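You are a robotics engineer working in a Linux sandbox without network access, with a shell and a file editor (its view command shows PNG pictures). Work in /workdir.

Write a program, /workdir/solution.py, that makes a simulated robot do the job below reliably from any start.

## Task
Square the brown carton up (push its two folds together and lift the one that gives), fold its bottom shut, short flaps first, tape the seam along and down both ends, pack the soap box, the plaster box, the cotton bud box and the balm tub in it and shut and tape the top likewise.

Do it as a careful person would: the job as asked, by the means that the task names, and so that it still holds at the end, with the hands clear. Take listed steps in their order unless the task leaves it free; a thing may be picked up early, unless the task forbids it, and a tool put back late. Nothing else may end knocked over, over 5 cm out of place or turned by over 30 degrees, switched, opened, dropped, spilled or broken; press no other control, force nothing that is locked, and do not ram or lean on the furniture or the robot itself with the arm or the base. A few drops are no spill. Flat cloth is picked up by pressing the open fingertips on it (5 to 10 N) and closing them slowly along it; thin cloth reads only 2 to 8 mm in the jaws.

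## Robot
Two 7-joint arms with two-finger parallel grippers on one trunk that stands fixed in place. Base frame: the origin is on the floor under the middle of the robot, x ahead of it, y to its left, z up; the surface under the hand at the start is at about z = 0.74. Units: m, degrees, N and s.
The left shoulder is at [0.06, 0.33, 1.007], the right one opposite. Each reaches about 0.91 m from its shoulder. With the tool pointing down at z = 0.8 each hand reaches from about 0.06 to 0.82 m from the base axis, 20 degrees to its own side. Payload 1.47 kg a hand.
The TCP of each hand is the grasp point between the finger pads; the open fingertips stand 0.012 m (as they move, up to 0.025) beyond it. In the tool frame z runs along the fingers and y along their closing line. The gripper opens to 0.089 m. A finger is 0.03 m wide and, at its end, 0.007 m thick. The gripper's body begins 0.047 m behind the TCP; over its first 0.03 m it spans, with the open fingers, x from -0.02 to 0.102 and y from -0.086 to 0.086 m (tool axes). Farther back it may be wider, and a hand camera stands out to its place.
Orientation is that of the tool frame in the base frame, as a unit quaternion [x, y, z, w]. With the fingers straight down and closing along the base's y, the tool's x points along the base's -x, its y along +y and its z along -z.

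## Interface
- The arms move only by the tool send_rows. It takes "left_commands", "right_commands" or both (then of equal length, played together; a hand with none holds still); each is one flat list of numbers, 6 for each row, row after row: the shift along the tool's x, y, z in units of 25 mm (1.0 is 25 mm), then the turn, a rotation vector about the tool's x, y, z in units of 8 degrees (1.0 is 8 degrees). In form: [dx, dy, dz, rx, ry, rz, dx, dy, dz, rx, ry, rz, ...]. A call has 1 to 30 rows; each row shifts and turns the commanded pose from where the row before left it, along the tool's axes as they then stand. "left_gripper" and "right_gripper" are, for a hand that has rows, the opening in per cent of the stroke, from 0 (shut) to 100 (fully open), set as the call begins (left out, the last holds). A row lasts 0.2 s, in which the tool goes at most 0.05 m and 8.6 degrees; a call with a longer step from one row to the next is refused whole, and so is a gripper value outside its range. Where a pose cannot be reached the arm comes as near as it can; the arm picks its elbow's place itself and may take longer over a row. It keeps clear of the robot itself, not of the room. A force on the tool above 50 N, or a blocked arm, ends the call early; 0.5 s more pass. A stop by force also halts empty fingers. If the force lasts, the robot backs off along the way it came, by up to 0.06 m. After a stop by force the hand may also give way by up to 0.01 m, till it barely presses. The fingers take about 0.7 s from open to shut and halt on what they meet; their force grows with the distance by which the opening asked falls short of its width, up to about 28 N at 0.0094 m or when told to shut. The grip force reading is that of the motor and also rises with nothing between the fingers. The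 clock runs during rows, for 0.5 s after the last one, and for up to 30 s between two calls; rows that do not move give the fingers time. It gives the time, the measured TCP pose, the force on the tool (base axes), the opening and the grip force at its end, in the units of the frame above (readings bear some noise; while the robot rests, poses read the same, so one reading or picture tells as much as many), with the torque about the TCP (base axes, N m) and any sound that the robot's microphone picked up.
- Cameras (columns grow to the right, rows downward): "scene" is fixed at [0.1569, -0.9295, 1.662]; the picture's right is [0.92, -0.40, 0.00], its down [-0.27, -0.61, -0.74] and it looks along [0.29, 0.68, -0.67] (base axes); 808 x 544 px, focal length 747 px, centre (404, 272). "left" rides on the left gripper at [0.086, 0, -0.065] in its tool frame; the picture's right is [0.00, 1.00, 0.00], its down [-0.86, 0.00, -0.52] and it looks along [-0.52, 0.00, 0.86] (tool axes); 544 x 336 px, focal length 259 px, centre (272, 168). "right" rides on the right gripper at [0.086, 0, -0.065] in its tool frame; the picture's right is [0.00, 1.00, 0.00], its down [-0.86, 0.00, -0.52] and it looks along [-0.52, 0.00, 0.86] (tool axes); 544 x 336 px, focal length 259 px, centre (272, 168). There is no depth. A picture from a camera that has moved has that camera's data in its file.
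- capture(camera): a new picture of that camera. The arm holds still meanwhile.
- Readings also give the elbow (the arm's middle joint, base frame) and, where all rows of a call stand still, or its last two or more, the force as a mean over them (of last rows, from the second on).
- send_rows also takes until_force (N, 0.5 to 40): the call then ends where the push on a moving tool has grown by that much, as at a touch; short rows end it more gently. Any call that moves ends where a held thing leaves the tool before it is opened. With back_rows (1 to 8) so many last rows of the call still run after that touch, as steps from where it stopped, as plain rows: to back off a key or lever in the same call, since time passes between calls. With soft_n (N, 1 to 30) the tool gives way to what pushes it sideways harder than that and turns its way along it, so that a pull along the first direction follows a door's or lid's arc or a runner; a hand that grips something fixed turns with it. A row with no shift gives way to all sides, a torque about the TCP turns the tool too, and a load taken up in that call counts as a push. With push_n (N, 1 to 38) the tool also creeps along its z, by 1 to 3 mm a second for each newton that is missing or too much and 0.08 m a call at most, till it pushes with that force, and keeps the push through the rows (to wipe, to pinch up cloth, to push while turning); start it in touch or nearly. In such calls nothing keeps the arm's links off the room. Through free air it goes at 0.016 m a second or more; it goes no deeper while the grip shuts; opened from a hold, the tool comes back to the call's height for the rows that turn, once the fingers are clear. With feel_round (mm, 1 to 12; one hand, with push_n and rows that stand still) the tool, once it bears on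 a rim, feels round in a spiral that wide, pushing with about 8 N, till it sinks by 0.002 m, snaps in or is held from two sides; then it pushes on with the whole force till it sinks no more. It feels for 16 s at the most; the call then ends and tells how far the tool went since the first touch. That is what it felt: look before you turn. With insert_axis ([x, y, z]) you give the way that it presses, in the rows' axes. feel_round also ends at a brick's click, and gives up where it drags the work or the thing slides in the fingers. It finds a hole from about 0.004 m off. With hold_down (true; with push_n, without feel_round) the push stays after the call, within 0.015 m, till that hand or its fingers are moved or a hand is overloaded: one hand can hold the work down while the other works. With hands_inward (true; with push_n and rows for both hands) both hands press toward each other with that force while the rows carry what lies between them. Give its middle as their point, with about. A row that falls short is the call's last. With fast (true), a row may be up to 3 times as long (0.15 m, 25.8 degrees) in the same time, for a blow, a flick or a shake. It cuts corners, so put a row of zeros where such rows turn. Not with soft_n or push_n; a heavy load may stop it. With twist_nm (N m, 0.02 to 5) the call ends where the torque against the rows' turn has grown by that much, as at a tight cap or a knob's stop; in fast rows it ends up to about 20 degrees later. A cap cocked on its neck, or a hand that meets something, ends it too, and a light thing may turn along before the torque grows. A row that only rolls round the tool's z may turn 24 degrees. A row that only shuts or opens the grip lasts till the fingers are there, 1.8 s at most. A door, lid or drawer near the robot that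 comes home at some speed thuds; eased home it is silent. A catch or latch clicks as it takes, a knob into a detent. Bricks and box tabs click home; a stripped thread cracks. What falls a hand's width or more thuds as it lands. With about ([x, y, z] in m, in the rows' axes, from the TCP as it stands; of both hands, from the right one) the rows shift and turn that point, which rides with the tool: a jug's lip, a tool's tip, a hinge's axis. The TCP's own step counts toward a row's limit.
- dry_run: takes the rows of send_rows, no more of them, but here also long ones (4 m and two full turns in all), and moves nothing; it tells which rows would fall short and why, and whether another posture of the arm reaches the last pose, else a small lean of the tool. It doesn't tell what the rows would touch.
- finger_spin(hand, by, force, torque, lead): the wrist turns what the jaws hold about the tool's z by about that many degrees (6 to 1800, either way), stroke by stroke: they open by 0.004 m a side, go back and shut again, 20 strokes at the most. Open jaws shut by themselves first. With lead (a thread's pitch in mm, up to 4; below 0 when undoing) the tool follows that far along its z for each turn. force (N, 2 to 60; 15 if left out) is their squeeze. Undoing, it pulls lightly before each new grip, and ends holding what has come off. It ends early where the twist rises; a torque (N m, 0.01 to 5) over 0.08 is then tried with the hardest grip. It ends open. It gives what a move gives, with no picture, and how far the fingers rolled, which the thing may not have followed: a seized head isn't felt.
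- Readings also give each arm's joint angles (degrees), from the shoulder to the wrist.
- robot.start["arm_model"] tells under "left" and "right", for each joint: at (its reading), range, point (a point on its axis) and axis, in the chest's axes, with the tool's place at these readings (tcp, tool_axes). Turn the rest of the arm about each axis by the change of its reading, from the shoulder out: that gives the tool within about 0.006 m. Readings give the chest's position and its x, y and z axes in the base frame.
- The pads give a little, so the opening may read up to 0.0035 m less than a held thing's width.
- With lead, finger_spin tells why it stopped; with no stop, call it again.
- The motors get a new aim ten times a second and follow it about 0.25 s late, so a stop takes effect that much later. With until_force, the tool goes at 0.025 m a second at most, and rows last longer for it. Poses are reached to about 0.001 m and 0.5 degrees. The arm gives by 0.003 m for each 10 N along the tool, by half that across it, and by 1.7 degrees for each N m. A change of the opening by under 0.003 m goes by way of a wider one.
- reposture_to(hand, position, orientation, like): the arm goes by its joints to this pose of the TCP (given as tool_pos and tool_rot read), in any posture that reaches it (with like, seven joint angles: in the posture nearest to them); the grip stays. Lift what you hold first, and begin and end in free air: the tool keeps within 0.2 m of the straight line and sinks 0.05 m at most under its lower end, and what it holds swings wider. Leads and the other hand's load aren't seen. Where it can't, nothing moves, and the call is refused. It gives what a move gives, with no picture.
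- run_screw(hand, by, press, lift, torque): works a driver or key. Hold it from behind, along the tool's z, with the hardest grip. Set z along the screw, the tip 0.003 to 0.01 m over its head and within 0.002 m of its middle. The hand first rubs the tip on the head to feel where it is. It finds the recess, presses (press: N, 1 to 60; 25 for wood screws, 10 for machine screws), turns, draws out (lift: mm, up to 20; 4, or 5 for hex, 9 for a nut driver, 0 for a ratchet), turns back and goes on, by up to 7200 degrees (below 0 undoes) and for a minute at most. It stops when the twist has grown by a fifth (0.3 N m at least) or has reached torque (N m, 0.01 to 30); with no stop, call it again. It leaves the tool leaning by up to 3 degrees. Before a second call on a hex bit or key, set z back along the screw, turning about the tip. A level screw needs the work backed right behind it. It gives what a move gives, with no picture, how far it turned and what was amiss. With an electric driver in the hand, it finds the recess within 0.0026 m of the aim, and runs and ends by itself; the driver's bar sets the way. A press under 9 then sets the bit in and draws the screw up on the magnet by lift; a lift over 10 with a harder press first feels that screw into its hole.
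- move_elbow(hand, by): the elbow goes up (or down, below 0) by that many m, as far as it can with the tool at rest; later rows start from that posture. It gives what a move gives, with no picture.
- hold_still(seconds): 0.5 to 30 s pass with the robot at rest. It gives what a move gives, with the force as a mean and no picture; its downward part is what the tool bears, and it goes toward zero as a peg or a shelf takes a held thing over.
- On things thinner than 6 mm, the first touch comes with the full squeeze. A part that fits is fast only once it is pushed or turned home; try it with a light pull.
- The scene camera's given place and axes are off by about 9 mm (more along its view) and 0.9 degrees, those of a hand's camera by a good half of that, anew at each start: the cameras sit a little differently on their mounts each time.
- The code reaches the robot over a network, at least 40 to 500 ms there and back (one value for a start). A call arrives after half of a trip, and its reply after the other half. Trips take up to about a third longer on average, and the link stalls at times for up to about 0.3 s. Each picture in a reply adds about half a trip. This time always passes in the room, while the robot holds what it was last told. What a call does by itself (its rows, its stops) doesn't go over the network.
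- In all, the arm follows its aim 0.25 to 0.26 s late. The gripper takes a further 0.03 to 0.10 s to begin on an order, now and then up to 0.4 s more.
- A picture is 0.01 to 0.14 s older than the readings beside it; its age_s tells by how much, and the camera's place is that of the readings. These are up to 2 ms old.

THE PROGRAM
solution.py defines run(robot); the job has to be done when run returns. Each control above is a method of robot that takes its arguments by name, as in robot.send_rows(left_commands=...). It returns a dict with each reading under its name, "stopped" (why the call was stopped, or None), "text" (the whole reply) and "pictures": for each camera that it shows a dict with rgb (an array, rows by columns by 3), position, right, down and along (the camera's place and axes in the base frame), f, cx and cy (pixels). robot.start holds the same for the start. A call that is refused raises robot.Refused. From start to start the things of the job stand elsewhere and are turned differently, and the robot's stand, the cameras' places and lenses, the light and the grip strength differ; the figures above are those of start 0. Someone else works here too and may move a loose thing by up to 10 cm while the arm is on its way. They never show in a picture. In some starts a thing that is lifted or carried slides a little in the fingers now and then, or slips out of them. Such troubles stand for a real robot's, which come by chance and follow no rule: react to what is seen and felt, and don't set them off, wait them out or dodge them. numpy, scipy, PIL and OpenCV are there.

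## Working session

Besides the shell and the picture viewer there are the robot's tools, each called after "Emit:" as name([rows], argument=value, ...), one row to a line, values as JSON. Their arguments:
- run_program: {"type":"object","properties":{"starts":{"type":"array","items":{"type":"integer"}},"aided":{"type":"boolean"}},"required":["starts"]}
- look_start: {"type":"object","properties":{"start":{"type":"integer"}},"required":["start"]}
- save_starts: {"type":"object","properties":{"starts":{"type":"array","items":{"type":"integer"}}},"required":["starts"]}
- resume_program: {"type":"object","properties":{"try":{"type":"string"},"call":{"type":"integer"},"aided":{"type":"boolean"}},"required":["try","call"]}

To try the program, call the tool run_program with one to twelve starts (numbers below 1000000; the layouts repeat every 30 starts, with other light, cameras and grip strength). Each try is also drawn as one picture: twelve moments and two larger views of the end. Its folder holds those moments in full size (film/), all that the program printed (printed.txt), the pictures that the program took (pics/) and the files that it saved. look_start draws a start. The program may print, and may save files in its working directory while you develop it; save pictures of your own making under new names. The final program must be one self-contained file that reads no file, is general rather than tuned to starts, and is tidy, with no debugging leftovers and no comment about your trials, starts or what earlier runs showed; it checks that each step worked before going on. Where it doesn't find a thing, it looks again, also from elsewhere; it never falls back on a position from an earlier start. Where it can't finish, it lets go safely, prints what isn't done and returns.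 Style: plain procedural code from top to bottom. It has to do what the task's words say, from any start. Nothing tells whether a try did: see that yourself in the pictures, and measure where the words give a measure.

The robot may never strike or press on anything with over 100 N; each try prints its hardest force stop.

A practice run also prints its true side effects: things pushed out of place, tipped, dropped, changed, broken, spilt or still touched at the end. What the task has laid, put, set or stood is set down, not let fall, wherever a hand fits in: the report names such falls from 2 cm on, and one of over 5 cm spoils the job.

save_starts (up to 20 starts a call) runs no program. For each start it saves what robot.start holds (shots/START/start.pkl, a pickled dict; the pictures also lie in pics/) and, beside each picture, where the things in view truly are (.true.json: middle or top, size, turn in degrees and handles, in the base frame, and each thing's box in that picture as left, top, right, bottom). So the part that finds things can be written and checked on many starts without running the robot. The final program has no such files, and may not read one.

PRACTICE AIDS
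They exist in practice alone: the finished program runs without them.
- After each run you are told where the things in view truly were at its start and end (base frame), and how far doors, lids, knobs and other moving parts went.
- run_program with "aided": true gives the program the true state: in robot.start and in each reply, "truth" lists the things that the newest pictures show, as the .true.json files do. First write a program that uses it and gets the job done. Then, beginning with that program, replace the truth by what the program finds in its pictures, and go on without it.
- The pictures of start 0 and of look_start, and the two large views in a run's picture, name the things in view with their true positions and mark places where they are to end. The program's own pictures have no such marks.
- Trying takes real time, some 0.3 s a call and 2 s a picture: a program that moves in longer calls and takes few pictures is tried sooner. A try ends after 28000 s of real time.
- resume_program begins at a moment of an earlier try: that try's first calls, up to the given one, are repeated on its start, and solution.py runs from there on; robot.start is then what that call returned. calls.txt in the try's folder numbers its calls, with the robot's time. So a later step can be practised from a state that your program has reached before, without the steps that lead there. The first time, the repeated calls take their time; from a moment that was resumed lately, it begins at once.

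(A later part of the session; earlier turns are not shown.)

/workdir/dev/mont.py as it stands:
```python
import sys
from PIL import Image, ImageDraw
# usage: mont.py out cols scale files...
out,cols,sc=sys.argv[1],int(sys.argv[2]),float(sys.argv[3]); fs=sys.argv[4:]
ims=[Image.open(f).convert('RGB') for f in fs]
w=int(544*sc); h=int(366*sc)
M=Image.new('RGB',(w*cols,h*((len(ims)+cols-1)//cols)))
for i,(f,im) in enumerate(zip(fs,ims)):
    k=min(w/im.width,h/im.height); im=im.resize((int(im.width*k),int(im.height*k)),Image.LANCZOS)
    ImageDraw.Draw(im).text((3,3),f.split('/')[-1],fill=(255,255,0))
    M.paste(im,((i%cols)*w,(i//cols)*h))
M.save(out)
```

```bash
cd /workdir; ls; ls dev runs | head -120
```

```text
dev
pics
runs
shots
solution.py
start0
tmp
dev:
cam.py
e1.py
e10.py
e11.py
e12.py
e2.py
e3.py
e4.py
e5.py
e6.py
e7.py
e8.py
e9.py
fitik.py
kin.py
lg.sh
lib0.py
mk.sh
mont.py
p1.py
p2.py
proxy.py
rec.py
sh.sh

runs:
003_start0
004_start0
005_start0
006_start5
007_start5
008_start5
009_start5
010_start5
011_start5
012_start5
013_start5
014_start5
015_start5
016_start5
017_start5
018_start5
019_start5
020_start5
021_start5
022_start5
023_start5
024_start5
025_start5
026_start5
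027_start5
028_start5
029_start5
030_start5
031_start5
032_start5
033_start5
034_start5
035_start5
036_start5
037_start5
038_start5
039_start5
040_start5
041_start5
042_start5
043_start5
044_start5
045_start5
```

```bash
cd /workdir; cat dev/lib0.py; cat dev/mk.sh dev/sh.sh dev/lg.sh
```

```text
import numpy as np, cv2, time, pickle
from scipy.spatial.transform import Rotation as Rot
np.set_printoptions(precision=4, suppress=True, linewidth=160)
A=np.array
S={}
def init(robot):
    S['robot']=robot; S['last']=robot.start
    for h in ('left','right'): S[h]=meas(h)
def meas(h):
    r=S['last']; return A(r[h+'_tool_pos'],float), Rot.from_quat(r[h+'_tool_rot']).as_matrix()
def RZ(d): return Rot.from_euler('z',d,degrees=True).as_matrix()
def RY(d): return Rot.from_euler('y',d,degrees=True).as_matrix()
def RX(d): return Rot.from_euler('x',d,degrees=True).as_matrix()
DOWN=np.diag([-1.,1,-1])
def steps(a,b,v,w):
    rv=Rot.from_matrix(a[1].T@b[1]).as_rotvec()
    return int(max(1,np.ceil(np.linalg.norm(b[0]-a[0])/v),np.ceil(np.degrees(np.linalg.norm(rv))/w)))
def interp(a,b,n):
    rv=Rot.from_matrix(a[1].T@b[1]).as_rotvec()
    return [(a[0]+(b[0]-a[0])*k/n,a[1]@Rot.from_rotvec(rv*k/n).as_matrix()) for k in range(1,n+1)]
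def rows(a,path):
    out=[]
    for b in path:
        out+=list(a[1].T@(b[0]-a[0])/0.025)+list(np.degrees(Rot.from_matrix(a[1].T@b[1]).as_rotvec())/8); a=b
    return [float(x) for x in out]
def show(tag=''):
    r=S['last']
    print(tag,'t=%.1f'%r['time_s'],'stop=',r['stopped'])
    for h in ('left','right'):
        p,R=meas(h)
        print('   ',h,p,'err',(p-S[h][0])*1000,np.degrees(Rot.from_matrix(R@S[h][1].T).as_rotvec()).round(1),'F',r[h+'_contact_force'],'M',r[h+'_moment'],'w',r[h+'_width'],r[h+'_gripper_force'])
def play(left=None,right=None,lg=None,rg=None,**kw):
    n=len(left or right); i=0
    while i<n:
        a=dict(kw); m=min(30,n-i)
        for h,p,g in (('left',left,lg),('right',right,rg)):
            if p:
                a[h+'_commands']=rows(S[h],p[i:i+m]); S[h]=p[i+m-1]
                if g is not None: a[h+'_gripper']=float(g)
        before={h:meas(h) for h in ('left','right')}
        S['last']=S['robot'].send_rows(**a); st=S['last']['stopped']
        if 'heard' in S['last']['text']: print('   (#%d'%CALL,S['last']['text'].split('heard')[-1].strip()[:60],')')
        if 'out of reach' in S['last']['text']: raise RuntimeError('#%d '%CALL+[l for l in S['last']['text'].split('\n') if 'out of reach' in l][0])
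        if S.get('gun') and S['last']['right_width']<0.01: raise RuntimeError('#%d gun lost'%CALL)
        if st:
            for h,p in (('left',left),('right',right)):
                if p: S[h]=meas(h)
            for h,p in (('left',left),('right',right)):
                if not p and CALL>91 and np.linalg.norm(S[h][0]-before[h][0])>0.001: S['last']=S['robot'].send_rows(**{h+'_commands':rows(before[h],interp(before[h],S[h],2))})
            if 'left the tool' not in st: break
            print('   (stop:',st,')')
            import re
            k=re.search(r'row (\d+)',st); m=max(1,int(k.group(1))-1) if k else m
        i+=m
    return S['last']
def go(left=None,right=None,v=0.04,w=8,n=1,**kw):
    tg={}
    for h,t in (('left',left),('right',right)):
        if t is not None:
            tg[h]=(A(t[0],float),t[1] if t[1] is not None else S[h][1]); n=max(n,steps(S[h],tg[h],v,w))
    return play(**{h:interp(S[h],t,n) for h,t in tg.items()},**kw)
def truth(pat=''):
    for t in S['last'].get('truth',[]):
        if pat in t['name']: print('      ',{k:v for k,v in t.items() if k not in('box','handles','moves','shut_open')})
CAM_P=A([0.086,0,-0.065]); CAM_R=A([[0,1,0],[-0.8565,0,-0.5163],[-0.5163,0,0.8565]]).T
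def campose(target,direction,dist,right):
    a=A(direction,float); a/=np.linalg.norm(a); r=A(right,float); r-=a*(r@a); r/=np.linalg.norm(r); d=np.cross(a,r)
    Rc=np.c_[r,d,a]; R=Rc@CAM_R.T; u,_,vt=np.linalg.svd(R); R=u@vt
    return A(target)-a*dist-R@CAM_P,R
def snap(c):
    S['last']={**S['last'],**S['robot'].capture(camera=c)}; return S['last']['pictures'][c]
import builtins
LOG=open('log.txt','w')
def print(*a,**k):
    builtins.print(*a,file=LOG,**k); LOG.flush()
def tool(z,x):
    z=A(z,float); z/=np.linalg.norm(z); x=A(x,float); x-=z*(x@z); x/=np.linalg.norm(x); return np.c_[x,np.cross(z,x),z]
def sd(d): return np.sin(np.radians(d))
def cd(d): return np.cos(np.radians(d))
def T(name):
    for t in S['last'].get('truth',[]):
        if t['name']==name: return t
CALL=0
def cs():
    o=[]; w=None
    for t in S['last'].get('truth',[]):
        n=t['name']
        if n=='brown carton': o.append('C%s y%g t%s'%(str(t['centre']).replace(' ',''),t['yaw'],t['tilt']))
        elif n=='red tape gun': o.append('G%s y%g t%s'%(str(t['centre']).replace(' ',''),t['yaw'],t['tilt']))
        elif 'wall' in n: w=180-t['now'] if 'back' in n else t['now']
        elif 'now' in t and abs(t['now'])>0.5: o.append(''.join(x[0] for x in n.split()[2:4])+':%.0f'%t['now'])
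    return ' '.join(sorted(o))+(' W%.1f'%w if w is not None else '')
def f3(p,k=1): return ','.join('%.0f'%(x*k) for x in p)
def pr(tag='',hands='lr'):
    r=S['last']; s='#%d %s t=%.0f'%(CALL,tag,r['time_s'])
    for h in ('left','right'):
        if h[0] not in hands: continue
        p,R=meas(h); s+=' %s[%s] e[%s] F[%s]'%(h[0].upper(),f3(p,1000),f3(p-S[h][0],1000),f3(r[h+'_contact_force']))
        a=np.degrees(Rot.from_matrix(R@S[h][1].T).magnitude())
        if a>2.5: s+=' ROT%.1f'%a
    print(s,cs(),('STOP '+r['stopped'][:90]) if r['stopped'] else '')
def hold(s): S['last']=S['robot'].hold_still(seconds=s)
Z=A([0,0,1.]); X=A([1.,0,0]); Y=A([0,1.,0])
ROLLER=A([0.1415,-0.0505,0])
def gunpose(C,t,beta,grip):
    gx=-(cd(beta)*t+sd(beta)*Z); gy=-sd(beta)*t+cd(beta)*Z; G=np.c_[gx,gy,np.cross(gx,gy)]
    return A(C)+G@(grip[0]-ROLLER),G@grip[1]
def fm(h='right'):
    r=S['last']; print('      F',r[h+'_contact_force'],'M',r[h+'_moment'],'w',r[h+'_width'],r[h+'_gripper_force'],'q',r[h+'_joint angles'],[l for l in r['text'].split('\n') if 'ound' in l or 'heard' in l])
def repo(h,t,like=None):
    kw={} if like is None else {'like':[float(x) for x in like]}
    S['last']=S['robot'].reposture_to(hand=h,position=[float(x) for x in t[0]],orientation=[float(x) for x in Rot.from_matrix(t[1]).as_quat()],**kw); S[h]=t
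def tipz(w): return float(np.interp(w,[0,.0127,.036,.0623,.089],[.0243,.0251,.0246,.0208,.0123]))
def tipat(P,R,off): return A(P)-R@A(off,float),R
def ang(): return float(cs().split('W')[1])
def unit(v): v=A(v,float); return v/np.linalg.norm(v)
def rot(ax,d): return Rot.from_rotvec(unit(ax)*np.radians(d)).as_matrix()
def box():
    """centre, u (right->left), w (front->back), a (bottom->top) from truth"""
    out=[]
    for n in ('back','right','left'):
        t=T('brown carton %s wall'%n)
        if not t: continue
        ax=unit(t['axis']); d=A(t['centre'])-t['pivot']; d=unit(d-ax*(d@ax)); W=180-t['now'] if n=='back' else t['now']
        if n=='back': u=d; w=rot(ax,W)@-u; c=A(t['centre'])-0.0765*w
        else:
            w=d if n=='right' else -d; u=-rot(ax,-W)@w; c=A(t['centre'])+(0.1115*u if n=='right' else -0.1115*u)
        out.append((c,u,w,-ax))
    c,u,w,a=np.mean(out,0)
    return c,unit(u),unit(w),unit(a)
def pb(tag=''):
    pr(tag)
    try: c,u,w,a=box(); print('      box',f3(c,1000),'u',u.round(2),'w',w.round(2),'a',a.round(2))
    except Exception: pass
def qq(): print('      qL',S['last']['left_joint angles'],'qR',S['last']['right_joint angles'])
# ---- kinematics
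def rotm(ax,a):
    x,y,z=ax; K=A([[0,-z,y],[z,0,-x],[-y,x,0]]); return np.eye(3)+np.sin(a)*K+(1-np.cos(a))*K@K
def fk(h,q):
    m=S['robot'].start['arm_model'][h]; CH=A([0,0,1.007]); R=np.eye(3); t=np.zeros(3); P=[];Ax=[]
    for i in range(7):
        ax=unit(m['axis'][i]); p=A(m['point'][i])+CH
        P.append(R@p+t); Ax.append(R@ax)
        Ri=rotm(ax,np.radians(q[i]-m['at'][i])); t=t+R@(p-Ri@p); R=R@Ri
    tcp=R@(A(m['tcp'])+CH)+t; P=A(P); Ax=A(Ax)
    return tcp,R@A(m['tool_axes']).T,np.vstack([np.cross(Ax,tcp-P).T,0.3*Ax.T]),P[3]
def ik(h,pose,q,it=80):
    L=A(S['robot'].start['arm_model'][h]['range']); q=A(q,float)
    for k in range(it):
        p,R,J,_=fk(h,q); e=np.r_[pose[0]-p,0.3*Rot.from_matrix(pose[1]@R.T).as_rotvec()]
        if np.linalg.norm(e)<2e-4: break
        dq=J.T@np.linalg.solve(J@J.T+1e-4*np.eye(6),e); dq*=min(1,0.3/np.abs(dq).max()); q=np.clip(q+np.degrees(dq),L[:,0]+3,L[:,1]-3)
    return q,np.linalg.norm(e)
def ikup(h,pose,q):
    L=A(S['robot'].start['arm_model'][h]['range']); q,e=ik(h,pose,q)
    cost=lambda q:-fk(h,q)[3][2]+.02*(((q-L.mean(1))/(L[:,1]-L[:,0])*2)**8).sum()
    for k in range(60):
        n=np.linalg.svd(fk(h,q)[2])[2][-1]; g=cost(q+n)-cost(q-n)
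        if abs(g)<2e-5 or e>1e-3: break
        q,e=ik(h,pose,q-n*np.clip(g*4000,-6,6),20)
    return q,e
def swing(h,pose,q5=0,q6=70,q7=0):
    q,e=ikup(h,pose,[15,15,0,120,q5,q6,q7])
    if e>1e-3: print('IK FAIL',h,pose,q,e)
    repo(h,pose,q)
FAR=np.diag([1.,-1,-1])
def sidepose(C,e,d,s,half,w=0.0623,a=38):
    n=-s*e; R=tool(cd(a)*n+sd(a)*d,-d)
    return tipat(C+s*e*half,R,[0.015,0,tipz(w)])
def F(h): return A(S['last'][h+'_contact_force'])
#!/bin/bash
# mk.sh "files" [try N]
cd /workdir
{ cat $1; if [ -n "$2" ]; then echo "_SRC='$(ls -d /workdir/runs/$2*)/rec.pkl'; _N=$3"; else echo "_SRC=None; _N=0"; fi; cat dev/proxy.py; } > solution.py
#!/bin/bash
# sh.sh fromcall npics [cols] [scale]  : log of newest run + montage of its last pictures
cd /workdir; R=$(ls runs | tail -1); echo $R; dev/lg.sh $R $1 | grep -v "  box" | cut -c1-200
[ -n "$2" ] && ls runs/$R/pics/*.png >/dev/null 2>&1 && python dev/mont.py tmp/m.png ${3:-2} ${4:-1} $(ls runs/$R/pics/*.png | tail -$2)
#!/bin/bash
# lg.sh try fromcall
awk -v n=$2 '/^#[0-9]+/{k=substr($1,2)+0; if(k>=n)p=1} p' $(ls -d /workdir/runs/$1*)/log.txt
```

```bash
cd /workdir; cat dev/p2.py; cat dev/e12.py
```

```text
def square():
    c=A(T('brown carton')['centre']); x=c[0]; yl=c[1]+0.11; yh=c[1]-0.11; yr=yh-0.15
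    w=0.030; zr=0.748
    def L(y,lean): # leading lower edge of the shut fingers
        R=tool([0,-sd(lean),-cd(lean)],X); return tipat([x,y,max(0.7432,0.7408+0.014*sd(lean))],R,[0,0.007,0.0243])
    def Rr(y,z,lean): # pad edge of the outer finger
        R=tool([0,sd(lean),-cd(lean)],X); return tipat([x,y,z],R,[0,w/2,0.0248])
    up=lambda p,h:(p[0]+[0,0,h],p[1])
    swing('right',up(Rr(yr-0.015,zr,20),0.15)); swing('left',up(L(yl+0.012,10),0.15))
    go(left=up(L(yl+0.012,10),0.03),right=up(Rr(yr-0.015,zr,20),0.03),lg=0,rg=w/0.089*100,n=5)
    go(left=L(yl+0.012,10),right=Rr(yr-0.015,zr,20),v=0.005); pr('down'); fm(); qq()
    go(left=L(yl-0.018,10),right=Rr(yr+0.015,zr,20),n=10); pr('in')
    p,R=meas('left'); yA=(p+R@[0,0.007,0.0243])[1]; p,R=meas('right'); yC=(p+R@[0,w/2,0.0248])[1]; print('folds',yA,yC,yl,yr)
    def at(t,pre,dz):
        sh=0.04*min(t-2,88)/88
        return L(yA-sh-pre,10+15*np.clip((t-20)/50,0,1)),Rr(yC-sh+0.15*(1-cd(t))+pre*cd(t),zr+0.15*(sd(t)-sd(2))-dz,20)
    th0=2
    for th1 in (8,15,30,45,60,70,80):
        P=[at(t,np.interp(t,[0,10,30,80],[0.018,0.018,0.006,0.002]),np.interp(t,[0,20,60,80],[0,0,0.005,0.007])) for t in np.linspace(th0,th1,6)[1:]]
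        play(left=[p[0] for p in P],right=[p[1] for p in P]); pr('th%d'%th1); th0=th1
    snap('right'); snap('scene')
    S['sq']=(x,yA,yC,w,at)

def overbend():
    x,yA,yC,w,at=S['sq']
    yB=yC-0.04+0.15
    def top(t,dz,lean=0):
        R=tool([0,sd(lean),-cd(lean)],X); return tipat([x,yB-0.15*cd(t),0.7465+0.15*sd(t)-dz],R,[0,w/2,0.0248])
    go(left=(S['left'][0]+[0,0.002,0],None),right=top(86,0.010,10),n=6); pr('press')
    go(left=(S['left'][0]+[0,0.003,0],None),right=top(92,0.007,2),n=6); pr('press')
    go(left=(S['left'][0]+[0,0.012,0.004],None),n=3); pr('left off')
    go(left=(S['left'][0]+[0,0.12,0.16],None)); pr('left away')
    def dz(t): return np.interp(t,[85,110,125],[0.005,0.003,0.001])
    def arc(a,b):
        play(right=[top(t,dz(t)) for t in np.linspace(a,b,int(abs(a-b)/3)+2)[1:]]); pr('arc %d'%b,'r')
        assert abs(ang()-b)<25
    arc(92,135); hold(22); pr('held'); arc(135,105)
    go(right=top(100,-0.02),n=4); pr('off'); hold(3); pr('rest')
    go(right=(S['right'][0]+[0,-0.1,0.1],None)); snap('scene'); pb('done')
def turn1():
    c,u,w,a=box()
    e=unit(u*[1,1,0]); C=c.copy()
    def sp(C,d,half,e=e): return dict(left=sidepose(C,e,d,1,half),right=sidepose(C,e,d,-1,half))
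    P=sp(C+[0,0,0.12],-Z,0.113+0.04)
    go(left=S['left'],right=S['right'],lg=70,rg=70)
    swing('left',P['left'],75,55,-145); qq(); swing('right',P['right'],75,55,-145); qq(); snap('scene'); pb('swung')
    go(**sp(C,-Z,0.113+0.03),v=0.02); pb('beside')
    go(**sp(C,-Z,0.113-0.002),v=0.005); pb('touch')
    go(**sp(C,-Z,0.113-0.006),v=0.005); pb('press'); fm('left'); fm('right')
    C1=C+[0,0,0.08]
    go(**sp(C1,-Z,0.107),v=0.015); pb('lift'); snap('scene')
    for t0,t1 in ((0,45),(45,90)):
        Q=[sp(C1,RY(t)@-Z,0.107) for t in np.linspace(t0,t1,10)[1:]]
        play(left=[q['left'] for q in Q],right=[q['right'] for q in Q]); pb('turn'); qq()
    snap('scene'); pb()
    C2=A([0.492,-0.135,0.8665])
    go(**sp(C2+[0,0,0.006],-X,0.107),v=0.01); go(**sp(C2,-X,0.107),v=0.003); pb('set')
    go(**sp(C2,-X,0.15),v=0.008); pb('free')
    go(**sp(C2+[0,0,0.2],-X,0.19),v=0.04,lg=0,rg=0); pb('up')
def both(f,*a,**k): return dict(left=f(1,*a,**k),right=f(-1,*a,**k))
def arc2(f,a,b,step=6):
    Q=[both(f,t) for t in np.linspace(a,b,int(abs(a-b)/step)+2)[1:]]
    play(left=[q['left'] for q in Q],right=[q['right'] for q in Q]); pb('arc %d'%b)
def flaps():
    c,u,w,a=box(); u=unit(u*[1,1,0]); v=np.cross(u,Z)
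    def fl(s,t,r=0.055,out=0.0,up=0):
        n=-s*u; lean=15
        R=tool(sd(lean)*n-cd(lean)*Z,-n)
        P=c+s*u*0.1115+Z*0.047+r*(sd(t)*n+cd(t)*Z)+(0.0015+out)*(-cd(t)*n+sd(t)*Z)+Z*up
        return tipat(P,R,[-0.015*np.clip((105-t)/15,-1,1),0,0.0243])
    P=both(fl,0,out=0.02,up=0.08); swing('left',P['left'],20,60,90); swing('right',P['right'],20,60,90); qq()
    go(**both(fl,0,out=0.02)); snap('scene'); snap('left'); pb('ready')
    go(**both(fl,0),v=0.01)
    arc2(fl,0,90); arc2(fl,90,135); arc2(fl,135,142); hold(30); pb('held'); arc2(fl,142,60); hold(2); pb('rest')
    go(**both(fl,30,up=0.06),v=0.02); snap('left')
def frame():
    c,u,w,a=box(); u=unit(u*[1,1,0]); u*=np.sign(u[1]); return c,u,np.cross(u,Z)
def leanR(v,u,phi=28,lam=47):
    d=-cd(phi)*v+sd(phi)*u; return tool(-sd(lam)*d-cd(lam)*Z,-d)
def holdpose(c,u,v,s,dz,w=0.06):
    return tipat(c+u*s+Z*(0.0525+dz),leanR(v,u),[-0.015,0,tipz(w)])
def presspose(P,m,R):
    return tipat(P+m*(0.015*abs(R[:,0]@m)+0.007*abs(R[:,1]@m)),R,[0,0,0.0243])
def long_flaps():
    c,u,v=frame()
    def lf(s,t,out=0.0,up=0):
        n=s*v; m=-cd(t)*n+sd(t)*Z
        r=np.interp(t,[40,90],[0.052,0.066]) if s>0 else np.interp(t,[40,90],[0.058,0.060])
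        P=c-n*0.0765+Z*0.051+r*(sd(t)*n+cd(t)*Z)+(0.0015+out)*m+Z*up-u*(0.06 if s>0 else 0.055)
        return presspose(P,m,leanR(v,u) if s>0 else tool(sd(28)*u-cd(28)*Z,-u))
    P=both(lf,0,out=0.02,up=0.07); go(right=P['right'])
    q,e=ikup('left',P['left'],[45,15,0,120,-70,20,90]); print(q,e); go(left=(S['left'][0]+[-0.05,0.03,0.06],None)); joints('left',q); go(left=P['left']); qq()
    go(**both(lf,0,out=0.02),v=0.02); pb('ready')
    go(**both(lf,0),v=0.01)
    arc2(lf,0,30); arc2(lf,30,60); arc2(lf,60,94); qq(); snap('left')
    c,u,v=frame()
    for w in (0.02,0.04,0.06): go(left=tipat(c-u*0.059-v*0.020+Z*0.056,leanR(v,u),[-0.015,w/2+0.0035,tipz(w)]),lg=w/0.00089,n=2); pb('open')
    go(left=holdpose(c,u,v,-0.031,-0.010),n=3); pb('left holds')
    go(right=(S['right'][0]+[0,0,0.02],None),v=0.005); pb('right off')
    go(right=(S['right'][0]+[0,-0.15,0.12],None)); pb('right away'); snap('left'); qq()
GRIP=[A([-0.115,-0.019,0.004]),FAR]
def gs(tag=''):
    g=T('red tape gun'); p,R=meas('right'); G=R@GRIP[1].T; r=S['last']
    print('#%d'%CALL,tag,'roller',f3(p+G@(ROLLER-GRIP[0]),1000),'F',r['right_contact_force'],'M',r['right_moment'],'w%.1f'%(r['right_width']*1000),'g',r['right_gripper_force'],'FL',f3(F('left')),'slip',f3(G.T@(A(g['centre'])-p)+GRIP[0],1000) if g else '',cs()[:28],(r['stopped'] or '')[:60])
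def joints(h,q1,v=0.03,w=6,**kw):
    q0=A(S['last'][h+'_joint angles']); a=S[h]; path=[]
    for k in np.linspace(0,1,9)[1:]:
        b=fk(h,q0+(A(q1)-q0)*k)[:2]; path+=interp(a,b,steps(a,b,v,w)); a=b
    play(**{h:path},**kw)
def rel(tag=''):
    g=T('red tape gun'); p,R=meas('right'); c=R.T@(A(g['centre'])-p); h=R.T@(A(g['handles'][0])-p); d=c-h
    tau=np.degrees(np.arctan2(d[2],d[0])); gR=tool([sd(tau),0,-cd(tau)],[cd(tau),0,sd(tau)]); r=S['last']
    inp=np.degrees(np.arcsin(-d[1]/np.linalg.norm(d))-np.arctan2(.019,.094))
    print('#%d'%CALL,tag,'tau %.0f inplane %.1f'%(tau,inp),'tcp in gun',f3(A([-.094,-.019,0])-gR@h,1000),'F',r['right_contact_force'],'M',r['right_moment'],'w%.1f g%.0f'%(r['right_width']*1000,r['right_gripper_force']),'G',f3(g['centre'],1000),g['yaw'],g['tilt'],(r['stopped'] or '')[:50])
    return A([-.094,-.019,0])-gR@h,gR
def pick():
    snap('scene'); g=T('red tape gun'); G=RZ(g['yaw']); gc=A(g['centre']); S['gun0']=(gc,G)
    nose=A([0.152,-0.019,-0.029]); piv=A([-0.095,-0.019,-0.006])
    at=lambda a,h=0:tipat(gc+G@(nose+RY(a)@(piv-nose))+Z*h,G@RY(-a*0.52)@FAR,[0,0,0.0245])
    swing('right',at(0,0.15))
    go(right=at(0,0.05),rg=60,n=5); go(right=at(0),v=0.008)
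    go(right=at(0),n=5,rg=21); rel()
    play(right=[at(a) for a in np.linspace(0,65,28)[1:]]); rel()
    go(right=S['right'],n=4,rg=0); go(right=at(65,0.06),v=0.01); rel('tight')
    p=S['right'][0]; S['gun']=1; go(right=([0.56,-0.38,1.15],RY(-3)@FAR),v=0.02,w=4); hold(1); GRIP[:]=rel('hang'); snap('right')
    S['W']=(F('right'),A(S['last']['right_moment']),S['right'][1])
COM=A([0.035,0,0])
def load():
    p,R=meas('right'); G=R@GRIP[1].T; w=A([0,0,-4.2]); C=G@(ROLLER-GRIP[0])
    f=F('right')-w; M=A(S['last']['right_moment'])-np.cross(G@(COM-GRIP[0]),w); e=unit(C)
    return e*(f@e)+np.cross(M,C)/(C@C),p+C
def tape():
    c,u,v=frame(); t=-u; top=c+Z*0.0525; E=0.113; r=0.012
    N=lambda phi:-cd(phi)*t+sd(phi)*Z
    st={'b':86}
    def feel():
        f,C=load(); st.update(f=f-v*(f@v),s=(C-top)@t,h=(C-top)[2],C=C,phi=np.degrees(np.arctan2(f[2],-f@t)),fv=f@v)
        if st['phi']<-90: st['phi']+=360
        assert np.linalg.norm(f)<16
    def step(shift,phi,force,b=None,tag=''):
        b=st['b'] if b is None else b
        def give(f,b): e=cd(b)*t+sd(b)*Z; return 0.0007*e*(e@f)+0.0026*(f-e*(e@f))
        p,R=S['right']; G=R@GRIP[1].T; C=p+G@(ROLLER-GRIP[0]); R1=rot(np.cross(Z,t),st['b']-b)@R
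        C1=C+shift-give(force*N(phi),b)+give(st['f'],st['b'])-v*((st['C']-top)@v)*0.5
        go(right=(C1-R1@GRIP[1].T@(ROLLER-GRIP[0]),R1),v=0.005,w=2.5); st['b']=b; feel()
        print('#%d %s b%.0f s%.0f h%.0f v%.0f |f|%.1f phi%.0f fv%.1f w%.1f'%(CALL,tag,b,st['s']*1000,st['h']*1000,(st['C']-top)@v*1000,np.linalg.norm(st['f']),st['phi'],st['fv'],S['last']['right_width']*1000),'FL',f3(F('left')),cs()[:26],(S['last']['stopped'] or '')[:60])
    def corner(phi1,force):
        for k in range(6):
            if st['phi']>phi1-14: break
            a=np.clip(st['phi'],phi1-90,phi1); b=min(a+30,phi1); step(r*(N(b)-N(a)),b,force,tag='arc')
    for a,h,s,b in ((0.08,0.035,0.15,50),(0.08,0.035,-0.16,50),(0,-0.02,-0.16,72)): go(right=gunpose(top+v*a+Z*h+t*s,t,b,GRIP),v=0.03,w=5); qq()
    go(right=gunpose(top-t*0.15-Z*0.065,t,86,GRIP),v=0.02); hold(1); print(load()); snap('right'); snap('left'); rel(); qq()
    feel(); O=np.zeros(3)
    step(t*0.025,0,1)
    for f in (2.5,3,3.5,4,4.5,5,5): step(O,0,f)
    while st['phi']<20 and st['h']<0.015: step(Z*np.clip(-0.004-st['h'],0.005,0.015),0,5,tag='wall')
    corner(90,5)
    for k in range(2): step(t*0.012,90,7,tag='top')
    snap('right'); rel()
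    p,R=S['left']; go(left=(p+Z*0.03,R),v=0.004); pb('left off'); feel()
    go(left=(p+Z*0.03-v*0.12,R),v=0.02); feel(); step(O,90,7)
    while st['s']<0.085: step(t*0.02,90,7,np.interp(st['s']+0.02,[-0.085,0.085],[86,38]),tag='top')
    rel(); qq()
    p,R=holdpose(c,u,v,0.06,0.02); go(left=(p-v*0.12,R),v=0.02); go(left=(p,R),v=0.02); snap('left'); go(left=holdpose(c,u,v,0.06,-0.010),v=0.005); pb('left holds'); feel()
    while st['f'][2]>2.5 and st['s']<0.14: step(t*0.004,90,5.5,38,tag='end')
    step(t*0.003-Z*0.012,180,0,tag='past')
    for k in range(4):
        if st['f']@t<4.2: step(O,180,5,tag='seek')
    for k in range(4): step(-Z*0.0125,180,5,tag='wall')
    snap('right'); rel(); qq()
    for b in (42,46,50,54): step(O,180,5,b,tag='cut')
    rel(); snap('right')
    step(O,180,0); go(right=(S['right'][0]+t*0.03,None),v=0.005); snap('right')
    go(right=gunpose(top+t*0.20-Z*0.02,t,60,GRIP),v=0.01); snap('right')
    p,R=S['left']; go(left=(p+Z*0.03,R),v=0.005); go(left=(p+Z*0.08+u*0.1-v*0.03,R),v=0.03); pb('left off')
def putback():
    gc,G=S['gun0']; nose=A([0.152,-0.019,-0.029]); piv=A([-0.095,-0.019,-0.006])
    tau=np.degrees(np.arctan2(GRIP[1][0,2],-GRIP[1][2,2])); a0=60
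    at=lambda a,h=0:tipat(gc+G@(nose+RY(a)@(piv-nose))+Z*h,G@RY(-a*(tau-a0)/a0)@FAR,[0,0,0.0245])
    go(right=at(a0,0.10),v=0.02,w=5); go(right=at(a0,0.012),v=0.02); rel(); go(right=at(a0),v=0.005); rel('nose')
    for a,b in ((60,40),(40,20),(20,3)): play(right=[at(x) for x in np.linspace(a,b,9)[1:]],rg=21); rel('lay')
    go(right=at(0,-0.004),v=0.003,until_force=4); rel('down'); S['gun']=0
    go(right=S['right'],rg=60,n=4); go(right=(S['right'][0]+Z*0.15,None)); rel('free')
def quarter(a0,a1,dest,z,first):
    c,u,w,a=box(); e=unit(u*[1,1,0]); e*=np.sign(e[1])
    def sp(C,an,half,e=e): d=rot(e,an)@-Z; return dict(left=sidepose(C,e,d,1,half),right=sidepose(C,e,d,-1,half))
    if first:
        P=sp(c+Z*0.12,0,0.16); go(left=S['left'],right=S['right'],lg=70,rg=70)
        for h in ('left','right'): q,er=ikup(h,P[h],[15,15,0,120,75,55,-145]); joints(h,q); go(**{h:P[h]}); qq()
        go(**sp(c+Z*0.02,0,0.145),v=0.02); S['an']=0
    else: go(**sp(c+Z*0.02,S['an'],0.145),v=0.02)
    Q=[sp(c+Z*0.02,x,0.145) for x in np.linspace(S['an'],a0,14)[1:]]; play(left=[q['left'] for q in Q],right=[q['right'] for q in Q]); qq()
    go(**sp(c,a0,0.125),v=0.01); pb('beside'); go(**sp(c,a0,0.107),v=0.004); pb('press')
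    C1=A([dest[0],dest[1],0.905]); go(**sp(A([c[0],c[1],0.905]),a0,0.107),v=0.015); pb('lift')
    Q=[sp(A([c[0],c[1],0.905])*(1-k)+C1*k,a0+(a1-a0)*k,0.107,unit(e*(1-k)+Y*k)) for k in np.linspace(0,1,20)[1:]]; play(left=[q['left'] for q in Q],right=[q['right'] for q in Q]); pb('turn'); qq()
    C2=A([dest[0],dest[1],z]); go(**sp(C2+Z*0.006,a1,0.107,Y),v=0.01); go(**sp(C2,a1,0.107,Y),v=0.003); pb('set')
    go(**sp(C2,a1,0.14,Y),v=0.008); pb('free'); S['an']=a1; snap('left')
def run(robot):
    init(robot)
    square(); overbend(); turn1(); flaps(); long_flaps(); pick(); tape(); putback(); snap('scene')
    quarter(-45,45,(0.50,-0.135),0.8185,True); quarter(-45,45,(0.492,-0.135),0.7935,False); snap('scene')
```

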